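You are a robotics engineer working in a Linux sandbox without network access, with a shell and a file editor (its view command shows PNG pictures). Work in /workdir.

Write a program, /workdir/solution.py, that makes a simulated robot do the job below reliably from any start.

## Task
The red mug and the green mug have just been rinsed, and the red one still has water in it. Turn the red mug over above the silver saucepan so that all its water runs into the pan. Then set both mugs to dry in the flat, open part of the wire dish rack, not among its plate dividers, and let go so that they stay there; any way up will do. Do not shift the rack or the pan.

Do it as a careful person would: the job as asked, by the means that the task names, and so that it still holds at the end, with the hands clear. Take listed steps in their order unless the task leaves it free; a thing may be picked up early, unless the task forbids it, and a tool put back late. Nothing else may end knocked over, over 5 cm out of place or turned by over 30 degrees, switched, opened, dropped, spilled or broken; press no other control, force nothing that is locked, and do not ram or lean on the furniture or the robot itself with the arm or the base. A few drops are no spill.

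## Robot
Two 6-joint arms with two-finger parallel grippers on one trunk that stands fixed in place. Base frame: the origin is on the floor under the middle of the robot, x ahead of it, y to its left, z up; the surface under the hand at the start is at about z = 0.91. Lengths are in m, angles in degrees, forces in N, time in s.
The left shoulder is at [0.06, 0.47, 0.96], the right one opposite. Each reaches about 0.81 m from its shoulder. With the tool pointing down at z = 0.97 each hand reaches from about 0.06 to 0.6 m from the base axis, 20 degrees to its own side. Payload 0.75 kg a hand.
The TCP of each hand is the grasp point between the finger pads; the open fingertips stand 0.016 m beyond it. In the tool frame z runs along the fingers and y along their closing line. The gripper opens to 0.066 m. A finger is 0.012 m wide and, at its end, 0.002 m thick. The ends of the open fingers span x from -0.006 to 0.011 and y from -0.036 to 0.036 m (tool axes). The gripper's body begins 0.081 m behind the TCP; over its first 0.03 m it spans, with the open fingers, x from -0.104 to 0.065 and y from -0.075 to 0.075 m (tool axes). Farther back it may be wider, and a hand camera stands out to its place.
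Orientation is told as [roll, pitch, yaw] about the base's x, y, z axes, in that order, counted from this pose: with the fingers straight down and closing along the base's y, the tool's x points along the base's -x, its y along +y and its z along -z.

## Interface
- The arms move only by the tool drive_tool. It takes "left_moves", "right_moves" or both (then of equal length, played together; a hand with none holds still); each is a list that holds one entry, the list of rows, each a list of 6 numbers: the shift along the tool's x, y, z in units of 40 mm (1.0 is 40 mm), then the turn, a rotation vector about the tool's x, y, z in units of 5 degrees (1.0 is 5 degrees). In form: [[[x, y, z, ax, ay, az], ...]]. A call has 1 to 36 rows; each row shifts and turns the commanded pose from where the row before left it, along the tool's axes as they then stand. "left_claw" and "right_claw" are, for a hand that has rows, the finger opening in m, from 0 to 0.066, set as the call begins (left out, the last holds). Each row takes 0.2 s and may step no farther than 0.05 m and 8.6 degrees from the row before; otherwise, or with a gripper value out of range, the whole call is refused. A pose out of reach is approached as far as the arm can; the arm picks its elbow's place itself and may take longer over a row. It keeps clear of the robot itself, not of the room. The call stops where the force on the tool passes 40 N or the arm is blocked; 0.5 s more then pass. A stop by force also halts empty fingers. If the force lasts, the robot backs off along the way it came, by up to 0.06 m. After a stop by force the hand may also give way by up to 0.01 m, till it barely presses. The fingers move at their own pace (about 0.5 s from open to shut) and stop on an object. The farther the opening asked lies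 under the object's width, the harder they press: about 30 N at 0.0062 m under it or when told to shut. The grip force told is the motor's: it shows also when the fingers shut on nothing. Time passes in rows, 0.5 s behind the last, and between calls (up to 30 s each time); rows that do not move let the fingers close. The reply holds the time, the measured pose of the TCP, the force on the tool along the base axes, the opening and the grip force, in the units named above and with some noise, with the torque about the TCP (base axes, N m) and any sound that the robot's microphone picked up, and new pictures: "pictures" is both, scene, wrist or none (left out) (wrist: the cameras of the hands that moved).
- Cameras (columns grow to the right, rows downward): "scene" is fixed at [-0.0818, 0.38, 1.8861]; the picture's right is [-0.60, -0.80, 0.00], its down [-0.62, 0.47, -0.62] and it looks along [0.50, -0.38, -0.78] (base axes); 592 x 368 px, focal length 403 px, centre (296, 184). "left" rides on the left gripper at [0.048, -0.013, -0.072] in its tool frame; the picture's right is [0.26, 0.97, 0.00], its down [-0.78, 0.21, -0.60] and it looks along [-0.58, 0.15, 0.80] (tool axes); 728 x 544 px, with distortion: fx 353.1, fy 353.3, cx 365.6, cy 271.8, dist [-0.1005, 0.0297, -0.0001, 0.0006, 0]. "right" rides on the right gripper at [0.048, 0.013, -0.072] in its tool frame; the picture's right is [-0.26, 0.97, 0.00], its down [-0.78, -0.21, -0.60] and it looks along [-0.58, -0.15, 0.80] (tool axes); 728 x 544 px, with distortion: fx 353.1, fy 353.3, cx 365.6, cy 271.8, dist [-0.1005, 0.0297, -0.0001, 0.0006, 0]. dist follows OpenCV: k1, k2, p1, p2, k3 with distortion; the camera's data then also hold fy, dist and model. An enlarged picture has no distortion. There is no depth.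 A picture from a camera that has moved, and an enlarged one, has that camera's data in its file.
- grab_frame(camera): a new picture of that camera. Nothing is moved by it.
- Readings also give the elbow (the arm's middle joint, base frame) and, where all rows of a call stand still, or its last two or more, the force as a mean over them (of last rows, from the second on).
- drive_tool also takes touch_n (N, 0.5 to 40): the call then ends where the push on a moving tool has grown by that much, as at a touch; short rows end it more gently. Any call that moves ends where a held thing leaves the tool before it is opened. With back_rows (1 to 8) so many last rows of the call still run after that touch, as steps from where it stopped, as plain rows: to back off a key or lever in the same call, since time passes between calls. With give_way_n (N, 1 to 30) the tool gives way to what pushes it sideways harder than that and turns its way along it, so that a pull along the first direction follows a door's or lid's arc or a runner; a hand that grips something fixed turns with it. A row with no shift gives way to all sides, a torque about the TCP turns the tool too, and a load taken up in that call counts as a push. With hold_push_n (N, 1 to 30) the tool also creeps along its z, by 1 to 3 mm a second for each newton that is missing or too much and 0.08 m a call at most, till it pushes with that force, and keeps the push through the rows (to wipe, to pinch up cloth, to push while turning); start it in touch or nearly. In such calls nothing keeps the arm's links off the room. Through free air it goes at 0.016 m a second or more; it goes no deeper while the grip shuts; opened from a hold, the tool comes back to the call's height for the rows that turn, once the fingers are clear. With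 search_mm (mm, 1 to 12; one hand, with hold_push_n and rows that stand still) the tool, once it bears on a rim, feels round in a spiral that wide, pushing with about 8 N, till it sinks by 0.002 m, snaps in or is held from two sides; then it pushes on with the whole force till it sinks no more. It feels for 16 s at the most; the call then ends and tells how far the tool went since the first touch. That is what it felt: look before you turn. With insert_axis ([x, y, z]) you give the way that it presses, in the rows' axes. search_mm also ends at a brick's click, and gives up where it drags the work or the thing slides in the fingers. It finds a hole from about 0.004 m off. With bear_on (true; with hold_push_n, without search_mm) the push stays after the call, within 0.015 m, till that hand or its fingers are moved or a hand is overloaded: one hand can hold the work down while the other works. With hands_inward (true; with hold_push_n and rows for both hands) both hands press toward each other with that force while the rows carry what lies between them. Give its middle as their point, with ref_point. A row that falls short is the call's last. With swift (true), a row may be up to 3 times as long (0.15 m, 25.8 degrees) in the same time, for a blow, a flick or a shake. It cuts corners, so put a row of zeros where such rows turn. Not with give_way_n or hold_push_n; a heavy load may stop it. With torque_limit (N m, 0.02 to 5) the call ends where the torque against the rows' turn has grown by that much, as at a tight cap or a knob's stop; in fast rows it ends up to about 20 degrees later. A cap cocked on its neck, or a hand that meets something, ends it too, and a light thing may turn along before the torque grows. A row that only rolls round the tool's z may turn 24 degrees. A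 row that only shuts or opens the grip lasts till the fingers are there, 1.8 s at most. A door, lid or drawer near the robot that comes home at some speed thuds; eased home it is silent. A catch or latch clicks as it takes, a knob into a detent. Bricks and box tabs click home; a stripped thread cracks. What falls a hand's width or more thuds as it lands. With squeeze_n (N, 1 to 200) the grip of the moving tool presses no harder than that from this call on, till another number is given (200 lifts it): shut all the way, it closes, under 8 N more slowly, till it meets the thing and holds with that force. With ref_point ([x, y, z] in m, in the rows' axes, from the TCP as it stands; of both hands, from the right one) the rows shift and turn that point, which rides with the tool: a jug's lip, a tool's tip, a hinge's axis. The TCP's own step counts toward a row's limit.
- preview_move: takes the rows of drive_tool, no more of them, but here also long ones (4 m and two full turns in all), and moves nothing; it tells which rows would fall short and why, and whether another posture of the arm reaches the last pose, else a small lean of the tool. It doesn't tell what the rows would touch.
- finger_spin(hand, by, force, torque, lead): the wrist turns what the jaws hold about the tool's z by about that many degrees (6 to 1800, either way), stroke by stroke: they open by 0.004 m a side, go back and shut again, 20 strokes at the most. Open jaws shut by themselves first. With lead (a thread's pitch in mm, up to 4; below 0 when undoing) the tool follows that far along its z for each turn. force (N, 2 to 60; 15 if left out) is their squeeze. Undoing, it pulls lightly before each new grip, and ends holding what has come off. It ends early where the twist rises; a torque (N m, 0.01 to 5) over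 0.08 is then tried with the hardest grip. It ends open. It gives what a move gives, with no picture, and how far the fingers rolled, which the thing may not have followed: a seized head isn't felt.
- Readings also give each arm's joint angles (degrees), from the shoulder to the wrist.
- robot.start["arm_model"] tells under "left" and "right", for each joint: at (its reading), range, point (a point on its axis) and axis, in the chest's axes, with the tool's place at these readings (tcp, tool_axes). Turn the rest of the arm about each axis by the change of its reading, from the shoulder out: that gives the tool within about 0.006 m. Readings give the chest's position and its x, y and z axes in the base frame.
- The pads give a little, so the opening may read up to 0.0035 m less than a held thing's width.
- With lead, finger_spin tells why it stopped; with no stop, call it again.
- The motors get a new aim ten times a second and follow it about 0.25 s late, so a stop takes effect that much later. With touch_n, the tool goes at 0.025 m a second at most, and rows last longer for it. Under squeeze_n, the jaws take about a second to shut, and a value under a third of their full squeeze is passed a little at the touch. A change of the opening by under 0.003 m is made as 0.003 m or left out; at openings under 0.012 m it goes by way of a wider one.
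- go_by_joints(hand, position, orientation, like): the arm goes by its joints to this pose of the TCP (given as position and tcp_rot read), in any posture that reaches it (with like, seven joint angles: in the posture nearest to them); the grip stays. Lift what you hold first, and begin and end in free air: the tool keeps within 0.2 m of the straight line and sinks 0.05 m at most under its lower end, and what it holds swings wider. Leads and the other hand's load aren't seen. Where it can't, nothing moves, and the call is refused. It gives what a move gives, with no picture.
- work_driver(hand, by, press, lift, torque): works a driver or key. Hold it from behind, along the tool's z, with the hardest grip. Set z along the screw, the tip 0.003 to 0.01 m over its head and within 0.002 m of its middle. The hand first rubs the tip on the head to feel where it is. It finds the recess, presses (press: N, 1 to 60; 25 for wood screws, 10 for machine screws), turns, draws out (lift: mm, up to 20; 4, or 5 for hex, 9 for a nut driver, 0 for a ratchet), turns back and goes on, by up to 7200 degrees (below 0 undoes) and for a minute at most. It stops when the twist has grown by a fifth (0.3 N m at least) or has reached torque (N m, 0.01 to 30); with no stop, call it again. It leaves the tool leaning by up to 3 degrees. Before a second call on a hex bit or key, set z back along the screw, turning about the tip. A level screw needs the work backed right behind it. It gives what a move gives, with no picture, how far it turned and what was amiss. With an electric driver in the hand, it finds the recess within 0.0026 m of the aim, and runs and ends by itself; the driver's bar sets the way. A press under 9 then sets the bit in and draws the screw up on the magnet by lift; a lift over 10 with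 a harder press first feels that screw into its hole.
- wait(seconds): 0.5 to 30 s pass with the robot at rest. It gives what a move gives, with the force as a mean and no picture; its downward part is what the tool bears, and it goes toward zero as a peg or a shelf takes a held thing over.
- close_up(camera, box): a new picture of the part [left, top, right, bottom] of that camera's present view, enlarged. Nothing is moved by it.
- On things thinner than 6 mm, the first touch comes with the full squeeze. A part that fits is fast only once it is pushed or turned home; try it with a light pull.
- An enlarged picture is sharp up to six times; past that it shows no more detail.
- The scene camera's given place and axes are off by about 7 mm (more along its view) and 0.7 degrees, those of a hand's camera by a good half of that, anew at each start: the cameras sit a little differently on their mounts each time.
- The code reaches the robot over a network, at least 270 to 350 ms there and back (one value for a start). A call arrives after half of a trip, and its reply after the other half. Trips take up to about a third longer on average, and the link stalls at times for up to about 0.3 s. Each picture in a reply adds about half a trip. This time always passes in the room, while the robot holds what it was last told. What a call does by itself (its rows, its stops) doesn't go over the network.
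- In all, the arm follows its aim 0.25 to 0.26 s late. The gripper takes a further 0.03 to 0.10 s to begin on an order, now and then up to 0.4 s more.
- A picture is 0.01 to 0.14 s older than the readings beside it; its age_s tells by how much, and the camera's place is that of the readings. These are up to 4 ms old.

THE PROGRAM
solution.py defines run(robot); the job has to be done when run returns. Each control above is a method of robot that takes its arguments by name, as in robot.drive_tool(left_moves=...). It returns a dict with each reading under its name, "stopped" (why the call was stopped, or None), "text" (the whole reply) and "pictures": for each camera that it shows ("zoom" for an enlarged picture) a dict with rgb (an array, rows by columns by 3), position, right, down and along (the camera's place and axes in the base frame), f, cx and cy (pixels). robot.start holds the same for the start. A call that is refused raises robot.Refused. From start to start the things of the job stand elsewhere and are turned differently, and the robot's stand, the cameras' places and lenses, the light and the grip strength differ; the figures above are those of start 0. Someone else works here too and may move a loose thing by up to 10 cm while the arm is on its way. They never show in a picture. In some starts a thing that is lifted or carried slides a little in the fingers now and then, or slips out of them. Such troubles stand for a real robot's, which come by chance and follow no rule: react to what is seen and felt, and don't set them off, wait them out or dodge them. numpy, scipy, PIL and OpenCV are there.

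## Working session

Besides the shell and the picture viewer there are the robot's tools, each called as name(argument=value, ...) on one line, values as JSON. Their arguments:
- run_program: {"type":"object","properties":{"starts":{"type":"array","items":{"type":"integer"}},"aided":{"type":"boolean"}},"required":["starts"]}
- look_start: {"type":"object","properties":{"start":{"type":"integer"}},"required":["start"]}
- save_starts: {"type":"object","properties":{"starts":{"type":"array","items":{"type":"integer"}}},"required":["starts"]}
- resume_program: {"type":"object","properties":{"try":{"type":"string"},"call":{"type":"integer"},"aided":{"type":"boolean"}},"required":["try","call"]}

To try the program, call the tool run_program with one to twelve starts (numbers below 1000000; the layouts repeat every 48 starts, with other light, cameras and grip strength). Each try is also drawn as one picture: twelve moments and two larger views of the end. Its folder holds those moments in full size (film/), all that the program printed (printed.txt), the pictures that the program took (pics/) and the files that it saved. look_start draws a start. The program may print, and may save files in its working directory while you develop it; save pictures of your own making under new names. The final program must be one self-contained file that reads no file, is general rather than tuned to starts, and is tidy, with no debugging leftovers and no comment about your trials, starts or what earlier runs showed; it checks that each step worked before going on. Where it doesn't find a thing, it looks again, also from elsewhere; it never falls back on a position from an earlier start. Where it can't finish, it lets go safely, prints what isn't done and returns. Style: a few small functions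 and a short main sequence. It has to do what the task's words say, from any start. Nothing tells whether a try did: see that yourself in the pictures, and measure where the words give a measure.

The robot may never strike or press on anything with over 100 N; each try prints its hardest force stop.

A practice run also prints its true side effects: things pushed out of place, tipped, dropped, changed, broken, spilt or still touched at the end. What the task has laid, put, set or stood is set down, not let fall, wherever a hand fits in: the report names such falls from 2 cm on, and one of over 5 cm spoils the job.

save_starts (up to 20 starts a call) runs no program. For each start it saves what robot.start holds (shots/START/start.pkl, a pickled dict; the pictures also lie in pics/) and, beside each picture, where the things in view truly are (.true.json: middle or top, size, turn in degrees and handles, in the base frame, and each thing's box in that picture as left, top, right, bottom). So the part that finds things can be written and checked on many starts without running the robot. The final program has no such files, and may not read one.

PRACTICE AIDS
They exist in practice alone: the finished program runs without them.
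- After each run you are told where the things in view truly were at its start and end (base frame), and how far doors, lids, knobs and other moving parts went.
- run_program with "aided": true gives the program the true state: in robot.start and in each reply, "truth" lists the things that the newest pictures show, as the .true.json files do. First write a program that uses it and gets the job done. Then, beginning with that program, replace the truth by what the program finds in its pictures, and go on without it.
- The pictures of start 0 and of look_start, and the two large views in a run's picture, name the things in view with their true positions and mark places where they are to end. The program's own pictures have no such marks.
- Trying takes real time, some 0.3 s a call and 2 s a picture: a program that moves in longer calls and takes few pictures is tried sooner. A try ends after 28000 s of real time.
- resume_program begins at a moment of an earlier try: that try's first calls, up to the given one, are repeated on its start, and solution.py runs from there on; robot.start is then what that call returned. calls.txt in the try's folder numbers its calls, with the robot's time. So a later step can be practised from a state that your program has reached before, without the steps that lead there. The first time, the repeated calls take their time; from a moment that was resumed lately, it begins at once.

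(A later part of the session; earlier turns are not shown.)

```bash
cd /workdir && ls -la . src dev && wc -l src/* dev/* && cat src/a_geometry.py src/b_vision.py
```

```text
.:
total 84
drwxr-xr-x  9 agent agent  4096 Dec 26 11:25 .
drwxr-xr-x 22 root  root   4096 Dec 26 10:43 ..
drwxr-xr-x  2 agent agent  4096 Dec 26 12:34 dev
-rw-r--r--  1 agent agent   568 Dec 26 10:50 montage.py
drwxr-xr-x  2 agent agent  4096 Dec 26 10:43 pics
drwxr-xr-x 37 agent agent  4096 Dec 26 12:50 runs
drwxr-xr-x 62 agent agent  4096 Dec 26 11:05 shots
-rw-r--r--  1 agent agent 41413 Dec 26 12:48 solution.py
drwxr-xr-x  2 agent agent  4096 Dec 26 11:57 src
drwxr-xr-x  3 agent agent  4096 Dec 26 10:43 start0
drwxr-xr-x  2 agent agent  4096 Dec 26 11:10 v

dev:
total 14960
drwxr-xr-x 2 agent agent     4096 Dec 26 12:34 .
drwxr-xr-x 9 agent agent     4096 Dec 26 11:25 ..
-rw-r--r-- 1 agent agent     1197 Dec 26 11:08 base.py
-rw-r--r-- 1 agent agent     2723 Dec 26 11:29 exp_grip.py
-rw-r--r-- 1 agent agent     2166 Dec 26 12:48 exp_slip.py
-rw-r--r-- 1 agent agent     2534 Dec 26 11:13 kin0.py
-rw-r--r-- 1 agent agent     1744 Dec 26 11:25 lib.py
-rw-r--r-- 1 agent agent 15255714 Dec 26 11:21 rackfit.pkl
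-rw-r--r-- 1 agent agent      666 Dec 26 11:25 t_coarse.py
-rw-r--r-- 1 agent agent      930 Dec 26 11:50 t_plan.py
-rw-r--r-- 1 agent agent      789 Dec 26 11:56 t_plan2.py
-rw-r--r-- 1 agent agent     3242 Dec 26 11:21 t_rack.py
-rw-r--r-- 1 agent agent     2854 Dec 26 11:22 t_rack2.py
-rw-r--r-- 1 agent agent      924 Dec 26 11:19 t_ridge.py
-rw-r--r-- 1 agent agent     2467 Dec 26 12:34 tail.py
-rw-r--r-- 1 agent agent     1191 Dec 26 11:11 viz.py

src:
total 56
drwxr-xr-x 2 agent agent  4096 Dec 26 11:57 .
drwxr-xr-x 9 agent agent  4096 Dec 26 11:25 ..
-rw-r--r-- 1 agent agent  2097 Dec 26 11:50 a_geometry.py
-rw-r--r-- 1 agent agent 13889 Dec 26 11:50 b_vision.py
-rw-r--r-- 1 agent agent  5346 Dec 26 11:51 c_arm.py
-rw-r--r-- 1 agent agent  9582 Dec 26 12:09 d_plan.py
-rw-r--r-- 1 agent agent  5866 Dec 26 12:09 e_job.py
      77 src/a_geometry.py
     273 src/b_vision.py
     103 src/c_arm.py
     182 src/d_plan.py
     142 src/e_job.py
      23 dev/base.py
      45 dev/exp_grip.py
      31 dev/exp_slip.py
      46 dev/kin0.py
      32 dev/lib.py
   32825 dev/rackfit.pkl
      12 dev/t_coarse.py
      15 dev/t_plan.py
      12 dev/t_plan2.py
      43 dev/t_rack.py
      39 dev/t_rack2.py
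      17 dev/t_ridge.py
      49 dev/tail.py
      24 dev/viz.py
   33990 total
"""Empty the red mug into the saucepan, then stand the red and the green mug in the dish rack.

Poses are 4 x 4 matrices in the base frame; lengths are in metres and angles in degrees.
"""
from itertools import product

import cv2
import numpy as np
from scipy.ndimage import distance_transform_edt, map_coordinates
from scipy.spatial.transform import Rotation

COUNTER = 0.91
MUG_R, MUG_H, MUG_WALL = 0.039, 0.095, 0.004
PAN_R, PAN_H = 0.09, 0.105
RACK_FLOOR, RACK_FLAT = 0.024, -0.08


# ---------------------------------------------------------------- geometry

def shift(x=0.0, y=0.0, z=0.0):
    pose = np.tile(np.eye(4), np.broadcast(x, y, z).shape + (1, 1))
    pose[..., 0, 3], pose[..., 1, 3], pose[..., 2, 3] = x, y, z
    return pose


def turn(axis, angle):
    i, j = {"x": (1, 2), "y": (2, 0), "z": (0, 1)}[axis]
    angle = np.radians(angle)
    pose = np.tile(np.eye(4), np.shape(angle) + (1, 1))
    pose[..., i, i] = pose[..., j, j] = np.cos(angle)
    pose[..., j, i], pose[..., i, j] = np.sin(angle), -np.sin(angle)
    return pose


def twist(step):
    """The pose for a shift and a rotation vector in radians."""
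    pose = shift(*step[:3])
    pose[:3, :3] = Rotation.from_rotvec(step[3:]).as_matrix()
    return pose


def untwist(pose):
    return np.r_[pose[:3, 3], Rotation.from_matrix(pose[:3, :3]).as_rotvec()]


def apply(pose, points):
    return np.asarray(points) @ np.swapaxes(pose[..., :3, :3], -1, -2) + pose[..., None, :3, 3]


def heading(pose):
    return np.degrees(np.arctan2(pose[..., 1, 0], pose[..., 0, 0]))


def tilt(pose):
    return np.degrees(np.arccos(np.clip(pose[..., 2, 2], -1, 1)))


def upright(x, y, yaw=0.0, z=COUNTER):
    return shift(x, y, z) @ turn("z", yaw)


def wrap(angle):
    return (angle + 180) % 360 - 180


def ring(radius, z, angles):
    angles = np.radians(angles)
    return np.stack(np.broadcast_arrays(radius * np.cos(angles), radius * np.sin(angles), z), -1)


def segment(a, b, spacing):
    return np.linspace(a, b, int(np.linalg.norm(np.subtract(b, a)) / spacing) + 2)


inv, norm = np.linalg.inv, np.linalg.norm


# ---------------------------------------------------------------- pictures

class View:
    """A picture together with the camera that took it."""

    def __init__(self, picture):
        self.rgb = picture["rgb"].astype(np.float32)
        self.eye = np.array(picture["position"])
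        self.axes = np.array([picture["right"], picture["down"], picture["along"]])
        self.pose = np.vstack([np.c_[self.axes.T, self.eye], [0, 0, 0, 1]])
        self.focal = np.array([picture["f"], picture.get("fy", picture["f"])])
        self.middle = np.array([picture["cx"], picture["cy"]]) - 0.5
        self.dist = picture.get("dist", np.zeros(5))

    def project(self, points):
        ray = (points - self.eye) @ self.axes.T
        flat = ray[..., :2] / np.maximum(ray[..., 2:], 1e-3)
        r2 = np.minimum((flat ** 2).sum(-1, keepdims=True), 4)
        return self.middle + self.focal * flat * (1 + self.dist[0] * r2 + self.dist[1] * r2 ** 2)

    def shows(self, points):
        pixels = self.project(points)
        return ((pixels >= 0) & (pixels < self.rgb.shape[1::-1])).all(-1)

    def sample(self, image, points):
        return lookup(image, self.project(points))

    def scale(self, point):
        """Pixels per metre at that point."""
        return self.focal[0] / norm(point - self.eye)


def lookup(image, pixels):
    return map_coordinates(image, [pixels[..., 1], pixels[..., 0]], order=1)


def blur(image, sigma):
    return cv2.GaussianBlur(image, (0, 0), sigma)


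def floor_grid(around, span, step):
    """Points at the height of `around`, rows along y and columns along x."""
    offsets = np.arange(-span, span + step / 2, step)
    return around + np.stack(np.broadcast_arrays(offsets, offsets[:, None], 0.0), -1)


def fit_outline(view, respond, outline, pose, slack, reaches):
    """Move `pose` till its outline lies on the picture's features.

    outline(eye) gives points, their tangents and a point on the inner side of each, in the thing's
    frame; respond(pixels) rates the pixels of short lines across the outline; slack is how far the
    pose is expected to be off (x, y, z, then degrees about them). Returns the pose, and the numbers
    of outline points that were matched and that lie in the picture.
    """
    prior, weight = pose, 1 / np.r_[slack[:3], np.radians(slack[3:])] ** 2
    for reach in reaches:
        points, tangents, inner = outline(apply(inv(pose), view.eye)[0])
        seen = view.shows(apply(pose, points))
        points, tangents, inner = points[seen], tangents[seen], inner[seen]
        if len(points) < 10:
            return prior, 0, len(points)
        pixels = view.project(apply(pose, points))
        along = view.project(apply(pose, points + 1e-4 * tangents)) - pixels
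        across = along[:, ::-1] * [1, -1] / (norm(along, axis=1, keepdims=True) + 1e-9)
        across *= np.where(((view.project(apply(pose, inner)) - pixels) * across).sum(1) < 0, -1, 1)[:, None]
        steps = np.arange(-reach, reach + 0.1, 0.25)
        response = respond(pixels[:, None] + steps[:, None] * across[:, None], across[:, None])
        best = (response * (1 - 0.3 * (steps / reach) ** 2)).argmax(1)
        offset, strength = steps[best], np.clip(response[np.arange(len(best)), best], 0, 1)
        strength = strength * (np.abs(offset) < reach) * (strength > 0.3)
        slopes = np.stack([((view.project(apply(pose @ twist(1e-5 * axis), points)) - pixels) * across).sum(1) / 1e-5
                           for axis in np.eye(6)], 1)
        step, drift = np.zeros(6), untwist(inv(prior) @ pose)
        for width in np.geomspace(reach, max(reach / 4, 0.7), 5):
            trust = 0.1 * strength / (1 + ((offset - slopes @ step) / width) ** 2) ** 2
            step = np.linalg.solve(slopes.T * trust @ slopes + np.diag(weight), slopes.T @ (trust * offset) - weight * drift)
        pose = pose @ twist(step)
    return pose, int(((strength > 0) & (np.abs(offset - slopes @ step) < 1.5)).sum()), len(points)


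def onto_plane(view, pose, height, level):
    """Slide a pose along the line of sight till it stands on `level`; `height` is its best seen height."""
    ray = apply(pose, [0, 0, height])[0] - view.eye
    x, y, _ = view.eye + ray * (level + height - view.eye[2]) / ray[2]
    return upright(x, y, heading(pose), level)


# ---------------------------------------------------------------- mugs

HANDLE = np.array([[0.040, 0, 0.079], [0.050, 0, 0.081], [0.060, 0, 0.079], [0.068, 0, 0.072], [0.072, 0, 0.063],
                   [0.072, 0, 0.053], [0.068, 0, 0.043], [0.060, 0, 0.034], [0.050, 0, 0.028], [0.040, 0, 0.025]])
LIP_R, LIP_Z, FOOT_R, FOOT_Z = 0.0372, 0.0948, 0.038, 0.004


def glaze(view, colour):
    """How much each pixel looks like the mug's outside, from 0 to 1."""
    r, g, b = np.moveaxis(blur(view.rgb, 0.7), 2, 0)
    if colour == "red":
        return np.clip(((r - np.maximum(g, b)) / (r + g + 25) - 0.10) / 0.22, 0, 1)
    return np.clip(((g - np.maximum(r, b)) / (r + g + 25) + 0.01) / 0.11, 0, 1)


def mug_outline(eye):
    facing = np.degrees(np.arctan2(eye[1], eye[0]))
    half = np.degrees(np.arccos(min(1, MUG_R / np.hypot(*eye[:2]))))
    curves = []
    for radius, z, angles, inward in (
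            (LIP_R, LIP_Z, np.arange(0, 360, 4), (0.002, 0)),
            (MUG_R - 0.0003, MUG_H - 0.001, np.arange(half + 5, 355 - half, 5), (-0.002, 0)),
            (FOOT_R, FOOT_Z, np.arange(8 - half, half - 8, 5), (0, 0.005))):
        angles = angles + facing
        curves.append([ring(radius, z, angles), ring(1, 0, angles + 90), ring(radius + inward[0], z + inward[1], angles)])
    heights = np.linspace(0.01, MUG_H - 0.005, 28)
    for angle in (facing - half, facing + half) if half > 20 else ():
        curves.append([ring(MUG_R, heights, angle), ring(0, 1 + 0 * heights, angle), ring(MUG_R - 0.005, heights, angle)])
    return [np.vstack(part) for part in zip(*curves)]


def fit_mug(view, colour, pose, slack):
    image = glaze(view, colour)
    scale = view.scale(apply(pose, [0, 0, MUG_H])[0])

    def respond(pixels, across):
        return (lookup(image, pixels + across) - lookup(image, pixels - across)) / 0.6

    reaches = [max(2.5, scale * metres) for metres in (0.008, 0.006, 0.004, 0.003, 0.002, 0.0015, 0.001, 0.001)]
    return fit_outline(view, respond, mug_outline, pose, slack, reaches)


def search_mug(view, colour, around, span):
    """The most mug-like place near `around`: a coloured wall under a pale opening. Returns pose and score."""
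    image, light = glaze(view, colour), view.rgb.min(2)
    grid = floor_grid(around, span, 0.005).reshape(-1, 3)
    toward = view.eye - grid
    poses = shift(*grid.T) @ turn("z", np.degrees(np.arctan2(toward[:, 1], toward[:, 0])))
    wall = np.vstack([ring(MUG_R, z, np.arange(-50, 51, 25)) for z in (0.03, 0.055, 0.075, 0.088)])
    opening = ring(0.024, MUG_H, np.arange(0, 360, 45))
    beside = np.vstack([ring(MUG_R + 0.012, z, [-90, 90]) for z in (0.04, 0.065, 0.09)])
    wall, opening, beside = (apply(poses, part) for part in (wall, opening, beside))
    coloured = view.sample(image, wall).sum(1) / np.maximum(view.shows(wall).sum(1), 12)
    pale = (np.clip(view.sample(light, opening) / 50, 0, 1) * (1 - view.sample(image, opening))).mean(1)
    score = coloured * pale * (1 - view.sample(image, beside).mean(1))
    return shift(*grid[score.argmax()]), score.max()


def aim_handle(view, colour, pose, known=None):
    """Turn a mug's pose about its axis so that x points to the handle. Returns the pose and the evidence for it."""
    image, lit = glaze(view, colour), (view.rgb.max(2) > 45).astype(np.float32)
    yaws = np.arange(0, 360, 2.0)
    bar = np.vstack([segment(a, b, 0.004) + [0, side, 0] for a, b in zip(HANDLE, HANDLE[1:]) for side in (-0.004, 0.004)])
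    points = apply(turn("z", yaws), bar)
    sight = apply(inv(pose), view.eye)[0] - points
    free = np.ones(points.shape[:2], bool)
    for z in np.linspace(0, MUG_H, 20):
        crossing = points + sight * (z - points[..., 2:]) / sight[..., 2:]
        free &= np.hypot(crossing[..., 0], crossing[..., 1]) > MUG_R + 0.002
    points = apply(pose, points.reshape(-1, 3)).reshape(points.shape)
    coloured = view.sample(image, points)
    score = ((coloured - 0.4 * np.maximum(coloured, view.sample(lit, points))) * free).mean(1)
    score = np.convolve(np.r_[score[-2:], score, score[:2]], np.ones(5) / 5, "valid")
    if known is not None:
        score = score + 0.02 * np.cos(np.radians(yaws + heading(pose) - known))
    return pose @ turn("z", yaws[score.argmax()]), score.max()


# ---------------------------------------------------------------- saucepan

PAN_HANDLE = segment([0.10, 0, 0.098], [0.25, 0, 0.128], 0.01)


def edge_field(view, sigma):
    """Brightness gradient, scaled so that a clear edge has length 1."""
    light = blur(np.log(view.rgb.mean(2) + 15), sigma)
    gy, gx = np.gradient(light * sigma / 0.06)
    size = np.sqrt(1 + gx ** 2 + gy ** 2)
    return gx / size, gy / size


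def edge_match(view, field, points, tangents):
    """From 1 where the picture has an edge along the tangent to -1 where it has one across it."""
    pixels = view.project(points)
    along = view.project(points + 1e-3 * tangents) - pixels
    along /= norm(along, axis=-1, keepdims=True) + 1e-9
    gx, gy = (lookup(part, pixels) for part in field)
    return (gx * along[..., 1] - gy * along[..., 0]) ** 2 - (gx * along[..., 0] + gy * along[..., 1]) ** 2


def search_pan(view, around, span):
    """The place near `around` where a colourless round rim of the pan's size shows best."""
    field = edge_field(view, max(0.8, 0.002 * view.scale(around)))
    angles = np.arange(0, 360, 7.5)
    grid = floor_grid(around, span, 0.005).reshape(-1, 1, 3)
    rim = edge_match(view, field, grid + ring(PAN_R - 0.001, PAN_H, angles), ring(1, 0, angles + 90))
    chroma = (view.rgb.max(2) - view.rgb.min(2)) / (view.rgb.max(2) + 20)
    tinted = view.sample(chroma, grid + ring(0.06, PAN_H, angles[::4])).mean(1)
    score = rim.mean(1) - np.maximum(tinted - 0.25, 0)
    return shift(*grid[score.argmax(), 0]), score.max()


def fit_pan(view, pose, slack):
    scale = view.scale(pose[:3, 3])
    gx, gy = edge_field(view, max(0.8, 0.0012 * scale))
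    angles = np.arange(0, 360, 3)
    rim = ring(PAN_R - 0.001, PAN_H, angles), ring(1, 0, angles + 90), ring(0.08, PAN_H, angles)

    def respond(pixels, across):
        return (lookup(gx, pixels) * across[..., 0] + lookup(gy, pixels) * across[..., 1]) ** 2

    return fit_outline(view, respond, lambda eye: rim, pose, slack, [max(2.5, scale * m) for m in (0.008, 0.005, 0.004, 0.003)])


def aim_pan_handle(view, pose):
    field = edge_field(view, max(0.8, 0.002 * view.scale(pose[:3, 3])))
    poses = pose @ turn("z", np.arange(0, 360, 1.0))
    sides = [np.max([edge_match(view, field, apply(poses, PAN_HANDLE + [0, side * half, 0]), poses[:, None, :3, 0])
                     for half in (0.007, 0.01)], 0).mean(1) for side in (-1, 1)]
    return poses[(sides[0] + sides[1] + np.minimum(*sides)).argmax()]


# ---------------------------------------------------------------- dish rack
# Its frame: x along the long side, y from the flat part toward the plate dividers.

def rack_wires():
    wires = []
    for x, y, z in ((0.206, 0.1565, 0.122), (0.204, 0.1555, 0.0735), (0.200, 0.151, 0.022)):
        wires += [([0.025 - x, s * y, z], [x - 0.025, s * y, z]) for s in (-1, 1)]
        wires += [([s * x, 0.025 - y, z], [s * x, y - 0.025, z]) for s in (-1, 1)]
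    wires += [([x, -0.135, 0.022], [x, 0.135, 0.022]) for x in (*np.linspace(-0.1735, 0.0945, 10), 0.144, 0.1735)]
    wires += [([-0.19, y, 0.0195], [0.19, y, 0.0195]) for y in (-0.0875, -0.003, 0.0995)]
    wires += [([x, 0.012, 0.097], [x, 0.088, 0.097]) for x in np.linspace(-0.167, 0.101, 10)]
    return np.array(wires)


def wire_points(spacing):
    runs = [segment(a, b, spacing) for a, b in rack_wires()]
    return np.vstack(runs), np.vstack([np.tile((run[-1] - run[0]) / norm(run[-1] - run[0]), (len(run), 1)) for run in runs])


def wire_field(view, near):
    """Thin lines that are greyer than the warm counter around them, from -1 to 1."""
    sigma = max(0.7, 0.0015 * view.scale(near))
    cool = (view.rgb[..., 2] - view.rgb[..., 0]) / (view.rgb[..., 2] + view.rgb[..., 0] + 20)
    line = blur(cool, sigma) - blur(cool, 2.5 * sigma)
    return np.tanh(line / np.sqrt(blur(line ** 2, 6 * sigma) + 0.003 ** 2))


def search_rack(view, around, span, yaws):
    """Match the wires, layer by layer, at every place near `around` and every yaw. Returns pose and score."""
    step, margin = 0.003, 88
    image, points = wire_field(view, around), wire_points(step)[0]
    grid = floor_grid(around, span + margin * step, step)
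    layers = np.round(points[:, 2] / 0.01)
    plans = {layer: view.sample(image, grid + [0, 0, points[layers == layer, 2].mean()]) for layer in set(layers)}
    best = -1, None
    for yaw in yaws:
        cells = np.round(apply(turn("z", yaw), points) / step).astype(int) + margin
        score = 0
        for layer, plan in plans.items():
            stencil = np.zeros((2 * margin + 1,) * 2, np.float32)
            stencil[cells[layers == layer, 1], cells[layers == layer, 0]] = 1 / len(points)
            score = score + cv2.matchTemplate(plan, stencil, cv2.TM_CCORR)
        if score.max() > best[0]:
            x, y, z = grid[margin:, margin:][np.unravel_index(score.argmax(), score.shape)]
            best = score.max(), upright(x, y, yaw, z)
    return best[1], best[0]


def fit_rack(view, pose, slack):
    image, (points, tangents) = wire_field(view, pose[:3, 3]), wire_points(0.006)
    reaches = [max(2, view.scale(pose[:3, 3]) * metres) for metres in (0.006, 0.005, 0.004, 0.003, 0.003)]
    return fit_outline(view, lambda pixels, _: lookup(image, pixels), lambda eye: (points, tangents, points), pose, slack, reaches)
```

```bash
cd /workdir && cat src/c_arm.py src/d_plan.py
```

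```text
# ---------------------------------------------------------------- arms
# Joints: base yaw, upper arm and forearm from the vertical, forearm roll, wrist bend, tool roll.

UPPER_ARM, FOREARM, HAND = 0.3059, 0.300, 0.1997
DOWN = turn("y", 180)
ROW_SHIFT, ROW_TURN = 0.04, np.radians(5)


def forward(shoulder, joints):
    yaw, upper, fore, roll, bend, spin = np.moveaxis(joints, -1, 0)
    elbow = shift(*shoulder) @ turn("z", yaw) @ turn("y", upper) @ shift(z=UPPER_ARM) @ turn("y", fore - upper)
    return elbow @ shift(z=FOREARM) @ turn("z", roll) @ turn("y", bend) @ turn("z", spin) @ shift(z=HAND)


def inverse(shoulder, tool):
    """Joints for tool poses, and how far each is from the nearest limit (below 0: out of reach)."""
    x, y, z = np.moveaxis(tool[..., :3, 3] - HAND * tool[..., :3, 2] - shoulder, -1, 0)
    out, far = np.hypot(x, y), np.sqrt(x * x + y * y + z * z)

    def corner(a, b, opposite):
        return np.degrees(np.arccos(np.clip((a * a + b * b - opposite ** 2) / (2 * a * b), -1, 1)))

    yaw = np.degrees(np.arctan2(y, x))
    upper = np.degrees(np.arctan2(out, z)) - corner(UPPER_ARM, far, FOREARM)
    elbow = 180 - corner(UPPER_ARM, FOREARM, far)
    wrist = turn("y", -upper - elbow) @ turn("z", -yaw) @ tool
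    roll = np.degrees(np.arctan2(wrist[..., 1, 2], wrist[..., 0, 2]))
    spin = np.degrees(np.arctan2(wrist[..., 2, 1], -wrist[..., 2, 0]))
    bend = tilt(wrist)
    short = 300 * np.maximum(far - UPPER_ARM - FOREARM, 0)
    room = np.min([110 - np.abs(yaw), upper + 35, 78 - upper, elbow - 10 - short, 140 - elbow,
                   172 - np.abs(roll), 172 - np.abs(spin), bend - 10, 124 - bend], 0)
    return np.stack([yaw, upper, upper + elbow, roll, bend, spin], -1), room


def between(a, b, metres, degrees):
    """Poses from a (left out) straight to b, in steps no longer than these."""
    step = untwist(inv(a) @ b)
    count = max(1, int(np.ceil(max(norm(step[:3]) / metres, np.degrees(norm(step[3:])) / degrees))))
    return [a @ twist(step * (i + 1) / count) for i in range(count)]


class Arm:
    """`goal` is where the tool should be, `aim` what the soft joints are told for that, `tool` where it is."""

    def __init__(self, robot, side):
        self.robot, self.side = robot, side
        self.shoulder = np.add(robot.start["arm_model"][side]["point"][1], robot.start["chest position"])
        self.read(robot.start)
        self.goal = self.aim = self.tool
        self.bias = np.zeros(6)
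        self.mount = inv(self.tool) @ View(robot.start["pictures"][side]).pose
        self.aside = forward(self.shoulder, self.joints(self.tool) + [80 if side == "left" else -80, 0, 0, 0, 0, 0])

    def read(self, reply):
        self.reply = reply
        roll, pitch, yaw = reply[self.side + "_tcp_rot"]
        self.tool = shift(*reply[self.side + "_position"]) @ turn("z", yaw) @ turn("y", pitch) @ turn("x", roll) @ DOWN
        self.width = reply[self.side + "_gripper_width"]

    def joints(self, pose):
        return inverse(self.shoulder, np.asarray(pose))[0]

    def follow(self, poses, metres=0.03, degrees=6.0, claw=None, **options):
        """Drive through the poses. False if the arm was stopped or fell short on the way."""
        path = [self.aim]
        for pose in forward(self.shoulder, self.joints(poses) + self.bias):
            path += between(path[-1], pose, metres, degrees)
        rows = [(untwist(inv(a) @ b) / np.repeat([ROW_SHIFT, ROW_TURN], 3)).tolist() for a, b in zip(path, path[1:])]
        if claw is not None:
            options[self.side + "_claw"] = claw
        for first in range(0, len(rows), 36):
            self.read(self.robot.drive_tool(**{self.side + "_moves": [rows[first:first + 36]]}, **options))
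            if self.reply["stopped"] or "out of reach" in self.reply["text"]:
                print("STOP", self.side, self.reply["stopped"], [l for l in self.reply["text"].split("\n") if "reach" in l])
                self.goal, self.aim, self.bias = self.tool, self.tool, np.zeros(6)
                return False
        self.goal, self.aim = poses[-1], path[-1]
        return True

    def settle(self, tolerance=0.002):
        """Make up for sag and friction till the tool is where it should be."""
        for _ in range(3):
            if norm(self.goal[:3, 3] - self.tool[:3, 3]) < tolerance:
                break
            self.bias = np.clip(self.bias + 0.8 * (self.joints(self.goal) - self.joints(self.tool)), -6, 6)
            self.follow([self.goal] * 2)

    def swing(self, target, level=None, **options):
        """Go joint by joint. `level` is a direction in the tool's frame that is kept from swaying on the way."""
        a, b = self.joints([self.goal, target])
        poses = forward(self.shoulder, np.linspace(a, b, int(np.abs(b - a).max() / 4) + 2))
        if level is not None:
            axes = poses[:, :3, :3] @ level
            for pose, axis, wanted in zip(poses, axes, np.linspace(axes[0], axes[-1], len(axes))):
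                wrist = pose[:3, 3] - HAND * pose[:3, 2]
                pose[:3, :3] = Rotation.align_vectors([wanted], [axis])[0].as_matrix() @ pose[:3, :3]
                pose[:3, 3] = wrist + HAND * pose[:3, 2]
        return self.follow(poses[1:], **options)

    def look(self):
        return View(self.robot.grab_frame(camera=self.side)["pictures"][self.side])


# ---------------------------------------------------------------- planning
# Moving things are sets of balls (x, y, z, radius); standing things are solid under their top.

HAND_BALLS = np.array(
    [(0, side * y, z, r) for side in (-1, 1)
     for y, z, r in ((0.019, 0.009, 0.008), (0.022, -0.01, 0.013), (0.027, -0.033, 0.02), (0.03, -0.058, 0.027))]
    + [(0.005, y, -0.089, 0.028) for y in (-0.058, -0.02, 0.02, 0.058)]
    + [(0.054, -0.015, -0.085, 0.018), (0.054, 0.015, -0.085, 0.018), (-0.065, 0, -0.12, 0.03), (-0.095, 0, -0.12, 0.032),
       (0, 0, -0.14, 0.04), (0, 0, -0.2, 0.045)])
MUG_BALLS = np.array([(*point, 0.004) for z in (0.004, MUG_H - 0.004) for point in ring(0.035, z, np.arange(0, 360, 30))]
                     + [(0, 0, z, MUG_R) for z in (0.039, 0.056)] + [(*point, 0.007) for point in HANDLE[1:-1:2]])
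CARRY_HEIGHT, OVERTURNED = 0.155, 145.0
CELL, CORNER = 0.005, np.array([0.1, -0.6, COUNTER])


def top_surface(name):
    if name == "rack":
        dividers = np.vstack([segment([-0.167, y, 0.099], [0.101, y, 0.099], 0.003) for y in np.arange(-0.003, 0.1, 0.003)])
        return np.vstack([dividers, wire_points(0.003)[0] + [0, 0, 0.002]])
    radius, height, handle = (PAN_R, PAN_H, PAN_HANDLE) if name == "pan" else (MUG_R, MUG_H, HANDLE)
    body = ring(np.linspace(0, radius, 30)[:, None], height, np.arange(0, 360, 2)).reshape(-1, 3)
    bar = [segment(a, b, 0.003) + [0.004, y, 0.005] for a, b in zip(handle, handle[1:]) for y in (-0.008, -0.004, 0, 0.004, 0.008)]
    return np.vstack([body, *bar])


def distance_field(places):
    """The distance to the nearest of these things, on a grid over the counter; below 0 inside them."""
    top = np.zeros((190, 240))
    for name, pose in places.items():
        points = apply(pose, top_surface(name)) - CORNER
        points = points[points[:, 2] > RACK_FLOOR + 0.01]
        cells = np.clip(np.round(points[:, :2] / CELL).astype(int), 0, np.array(top.shape) - 1)
        np.maximum.at(top, tuple(cells.T), points[:, 2])
    solid = np.arange(50) * CELL < top[..., None]
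    return (distance_transform_edt(~solid) - distance_transform_edt(solid)) * CELL


def gap(field, poses, balls):
    cells = np.moveaxis((apply(poses, balls[:, :3]) - CORNER) / CELL, -1, 0)
    return (map_coordinates(field, cells, order=1, mode="nearest") - balls[:, 3]).min(-1)


def lowest(poses, balls):
    return (apply(poses, balls[:, :3])[..., 2] - balls[:, 3]).min(-1)


def optimise(rate, bounds, count=1500):
    """Search the box `bounds` by breeding the best trials. None if none of them keeps all its margins.

    rate takes one column per parameter and gives margins (rows by anything; 0 is the limit, 1 is
    comfortable) and a cost for each row.
    """
    random = np.random.default_rng(0)
    low, high = np.array(bounds, float).T
    trials = random.uniform(low, high, (4 * count, len(low)))
    for spread in np.geomspace(0.2, 0.01, 12):
        margins, cost = rate(*trials.T[..., None])
        least = np.stack([margin.min(1) for margin in margins], 1)
        order = np.argsort(np.where(least > 0, np.exp(-2 * np.abs(least)), 3 - 2 * least).sum(1) + cost[:, 0])
        best, feasible = trials[order[:60]], least[order[0]].min() > 0
        DEBUG.update(least=least[order[0]], cost=cost[order[0], 0], best=best[0])
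        trials = np.tile(best, (count // 60, 1))
        trials[60:] = np.clip(trials[60:] + spread * (high - low) * random.normal(size=trials[60:].shape), low, high)
    return best[0] if feasible else None
DEBUG = {}


def reach_margins(arm, tools):
    joints, room = inverse(arm.shoulder, tools)
    return [room / 10, (60 - np.abs(np.diff(joints, axis=-2)).max(-1)) / 20]


def bearing(arm, pose):
    return np.degrees(np.arctan2(pose[..., 1, 3] - arm.shoulder[1], pose[..., 0, 3] - arm.shoulder[0]))


def plan_look(arm, target, distance, aside=0.0):
    """A tool pose whose camera sees the target from above, clear of the fingers."""
    def pose(azimuth, slant, far):
        sight = shift(*target) @ turn("z", bearing(arm, shift(*target)) + azimuth) @ turn("y", -slant)
        return sight @ shift(z=far * distance) @ turn("y", -14) @ DOWN @ turn("z", 90) @ inv(arm.mount)

    def rate(azimuth, slant, far):
        tools = pose(azimuth, slant, far)
        margins = [inverse(arm.shoulder, tools)[1] / 10, (lowest(tools, HAND_BALLS) - COUNTER - CARRY_HEIGHT) / 0.02]
        return margins, ((azimuth - aside) / 30) ** 2 + ((slant - 25) / 40) ** 2 + 4 * (far - 1) ** 2

    return pose(*optimise(rate, [(-50, 50), (15, 75), (0.8, 3)], 300))


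def pinch(azimuth, side, lean):
    """The tool in a mug's frame, pinching the wall at the rim and leaning along it."""
    tip = shift(0.0003 * lean, np.sign(side) * 0.036, MUG_H - 0.028 + 0.00026 * lean)
    return turn("z", azimuth) @ tip @ turn("y", -lean) @ DOWN @ shift(-0.0025, 0, -0.016)


def way_in(mug, grasp):
    """Tool poses from a distance at which the camera sees the whole mug down to the pinch."""
    return shift(z=[0.03, 0.024, 0.012, 0]) @ mug @ grasp @ shift(z=[-0.065, -0.025, 0, 0])


def way_up(arm, spot, back, low_pitch=0.0, high_pitch=0.0):
    """Mug poses from a spot to carrying height; drawing back and pitching the mug keep far spots in reach."""
    rise = np.linspace(0, 1, 7)
    pitch = low_pitch + (high_pitch - low_pitch) * np.minimum(1.5 * rise, 1)
    height = (COUNTER + CARRY_HEIGHT - spot[..., 2, 3]) * rise + MUG_R * np.sin(np.radians(pitch))
    facing = upright(spot[..., 0, 3], spot[..., 1, 3], bearing(arm, spot), spot[..., 2, 3])
    return facing @ shift(-back * rise ** 2, 0, height) @ turn("y", -pitch) @ inv(facing) @ spot


class Putting:
    """Standing a held mug somewhere in a rectangle of `frame`."""

    def __init__(self, arm, frame, half_x, half_y, cost):
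        self.arm, self.frame, self.cost = arm, frame, cost
        self.bounds = [(-half_x, half_x), (-half_y, half_y), (-170, 170), (0, 0.12), (0, 12), (0, 30)]

    def path(self, grasp, x, y, azimuth, *way):
        spot = self.frame @ shift(x, y)
        yaw = bearing(self.arm, spot) + azimuth - heading(grasp @ DOWN)
        return way_up(self.arm, upright(spot[..., 0, 3], spot[..., 1, 3], yaw, spot[..., 2, 3]), *way)

    def rate(self, field, grasp, x, y, azimuth, back, low_pitch, high_pitch):
        mugs = self.path(grasp, x, y, azimuth, back, low_pitch, high_pitch)
        margins = [(gap(field, mugs, MUG_BALLS) - 0.006) / 0.01, (gap(field, mugs @ grasp, HAND_BALLS) - 0.006) / 0.015]
        return margins + reach_margins(self.arm, mugs @ grasp), self.cost(x, y) + back + low_pitch / 40 + high_pitch / 200


class Pouring:
    """Turning a held mug over, with its lowest lip away from the fingers and above the pan's middle."""
    bounds = [(-200, 200), (-150, 150), (0, 150), (-20, 60), (0, 0.15)]

    def __init__(self, arm, pan):
        self.arm, self.pan = arm, pan

    def path(self, grasp, azimuth, swerve, first_lip, last_lip, back, steps=13):
        part = np.linspace(0, 1, steps)
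        ahead = heading(grasp @ DOWN)
        side = np.sign((turn("z", -ahead) @ grasp)[..., 1, 3])
        lip = ahead - side * (first_lip + (last_lip - first_lip) * part)
        short = back * np.interp(part, [0, 0.28, 0.55], [1, 0.2, 0])
        mugs = (upright(*self.pan[:2, 3], bearing(self.arm, self.pan)) @ shift(-short) @ turn("z", azimuth + swerve * part)
                @ shift(-0.01) @ turn("y", OVERTURNED * part) @ shift(-MUG_R, 0, -MUG_H) @ turn("z", -lip))
        floor = np.interp(part, [0, 0.3], [CARRY_HEIGHT, PAN_H + 0.03])
        lift = np.maximum(floor - lowest(mugs, MUG_BALLS), CARRY_HEIGHT - lowest(mugs @ grasp, HAND_BALLS))
        return shift(z=COUNTER + lift) @ mugs

    def rate(self, field, grasp, *columns):
        mugs = self.path(grasp, *columns)
        rim = ring(MUG_R, MUG_H, np.arange(0, 360, 10))
        heights = apply(mugs[:, 4:10], rim)[..., 2]
        lips = rim[heights.argmin(-1)]
        fingers = (norm(lips - grasp[..., :3, 3], axis=-1) - 0.05) / 0.015
        handle = (norm(lips - HANDLE[0], axis=-1) - 0.018) / 0.012
        travel = np.abs(np.diff(self.arm.joints(mugs @ grasp), axis=1)).max(-1).sum(1, keepdims=True)
        drop = heights.min(-1).mean(1, keepdims=True) - COUNTER - PAN_H
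        return reach_margins(self.arm, mugs @ grasp) + [fingers, handle], 8 * drop + travel / 400 + 2 * columns[-1]


def plan_grasp(arm, mug, field, purpose):
    """A pinch that serves the purpose too, and the mug's way up. None if there is none."""
    def grasp_for(azimuth, side, lean):
        return pinch(bearing(arm, mug) + azimuth - heading(mug), side, lean)

    def rate(azimuth, side, lean, back, *rest):
        grasp, mugs = grasp_for(azimuth, side, lean), way_up(arm, mug, back)
        from_handle = np.abs(wrap(heading(grasp @ DOWN) + np.sign(side) * (90 + lean / 3))) - 35 - lean / 3
        mug_gap = gap(field, mugs, MUG_BALLS)
        margins, cost = purpose.rate(field, grasp, *rest)
        tools = np.concatenate([way_in(mug, grasp), mugs @ grasp], 1)
        margins += reach_margins(arm, tools) + [
            from_handle / 15, (gap(field, tools, HAND_BALLS) - 0.006) / 0.015,
            (mug_gap - np.minimum(mug_gap[:, :1], 0.02) + 0.01) / 0.008]
        return margins, cost + back + (lean / 60) ** 2

    best = optimise(rate, [(-170, 170), (-1, 1), (0, 35), (0, 0.12)] + purpose.bounds)
    return None if best is None else (grasp_for(*best[:3]), best[3])


def plan_use(grasp, field, purpose):
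    return optimise(lambda *columns: purpose.rate(field, grasp, *columns), purpose.bounds, 600)
```

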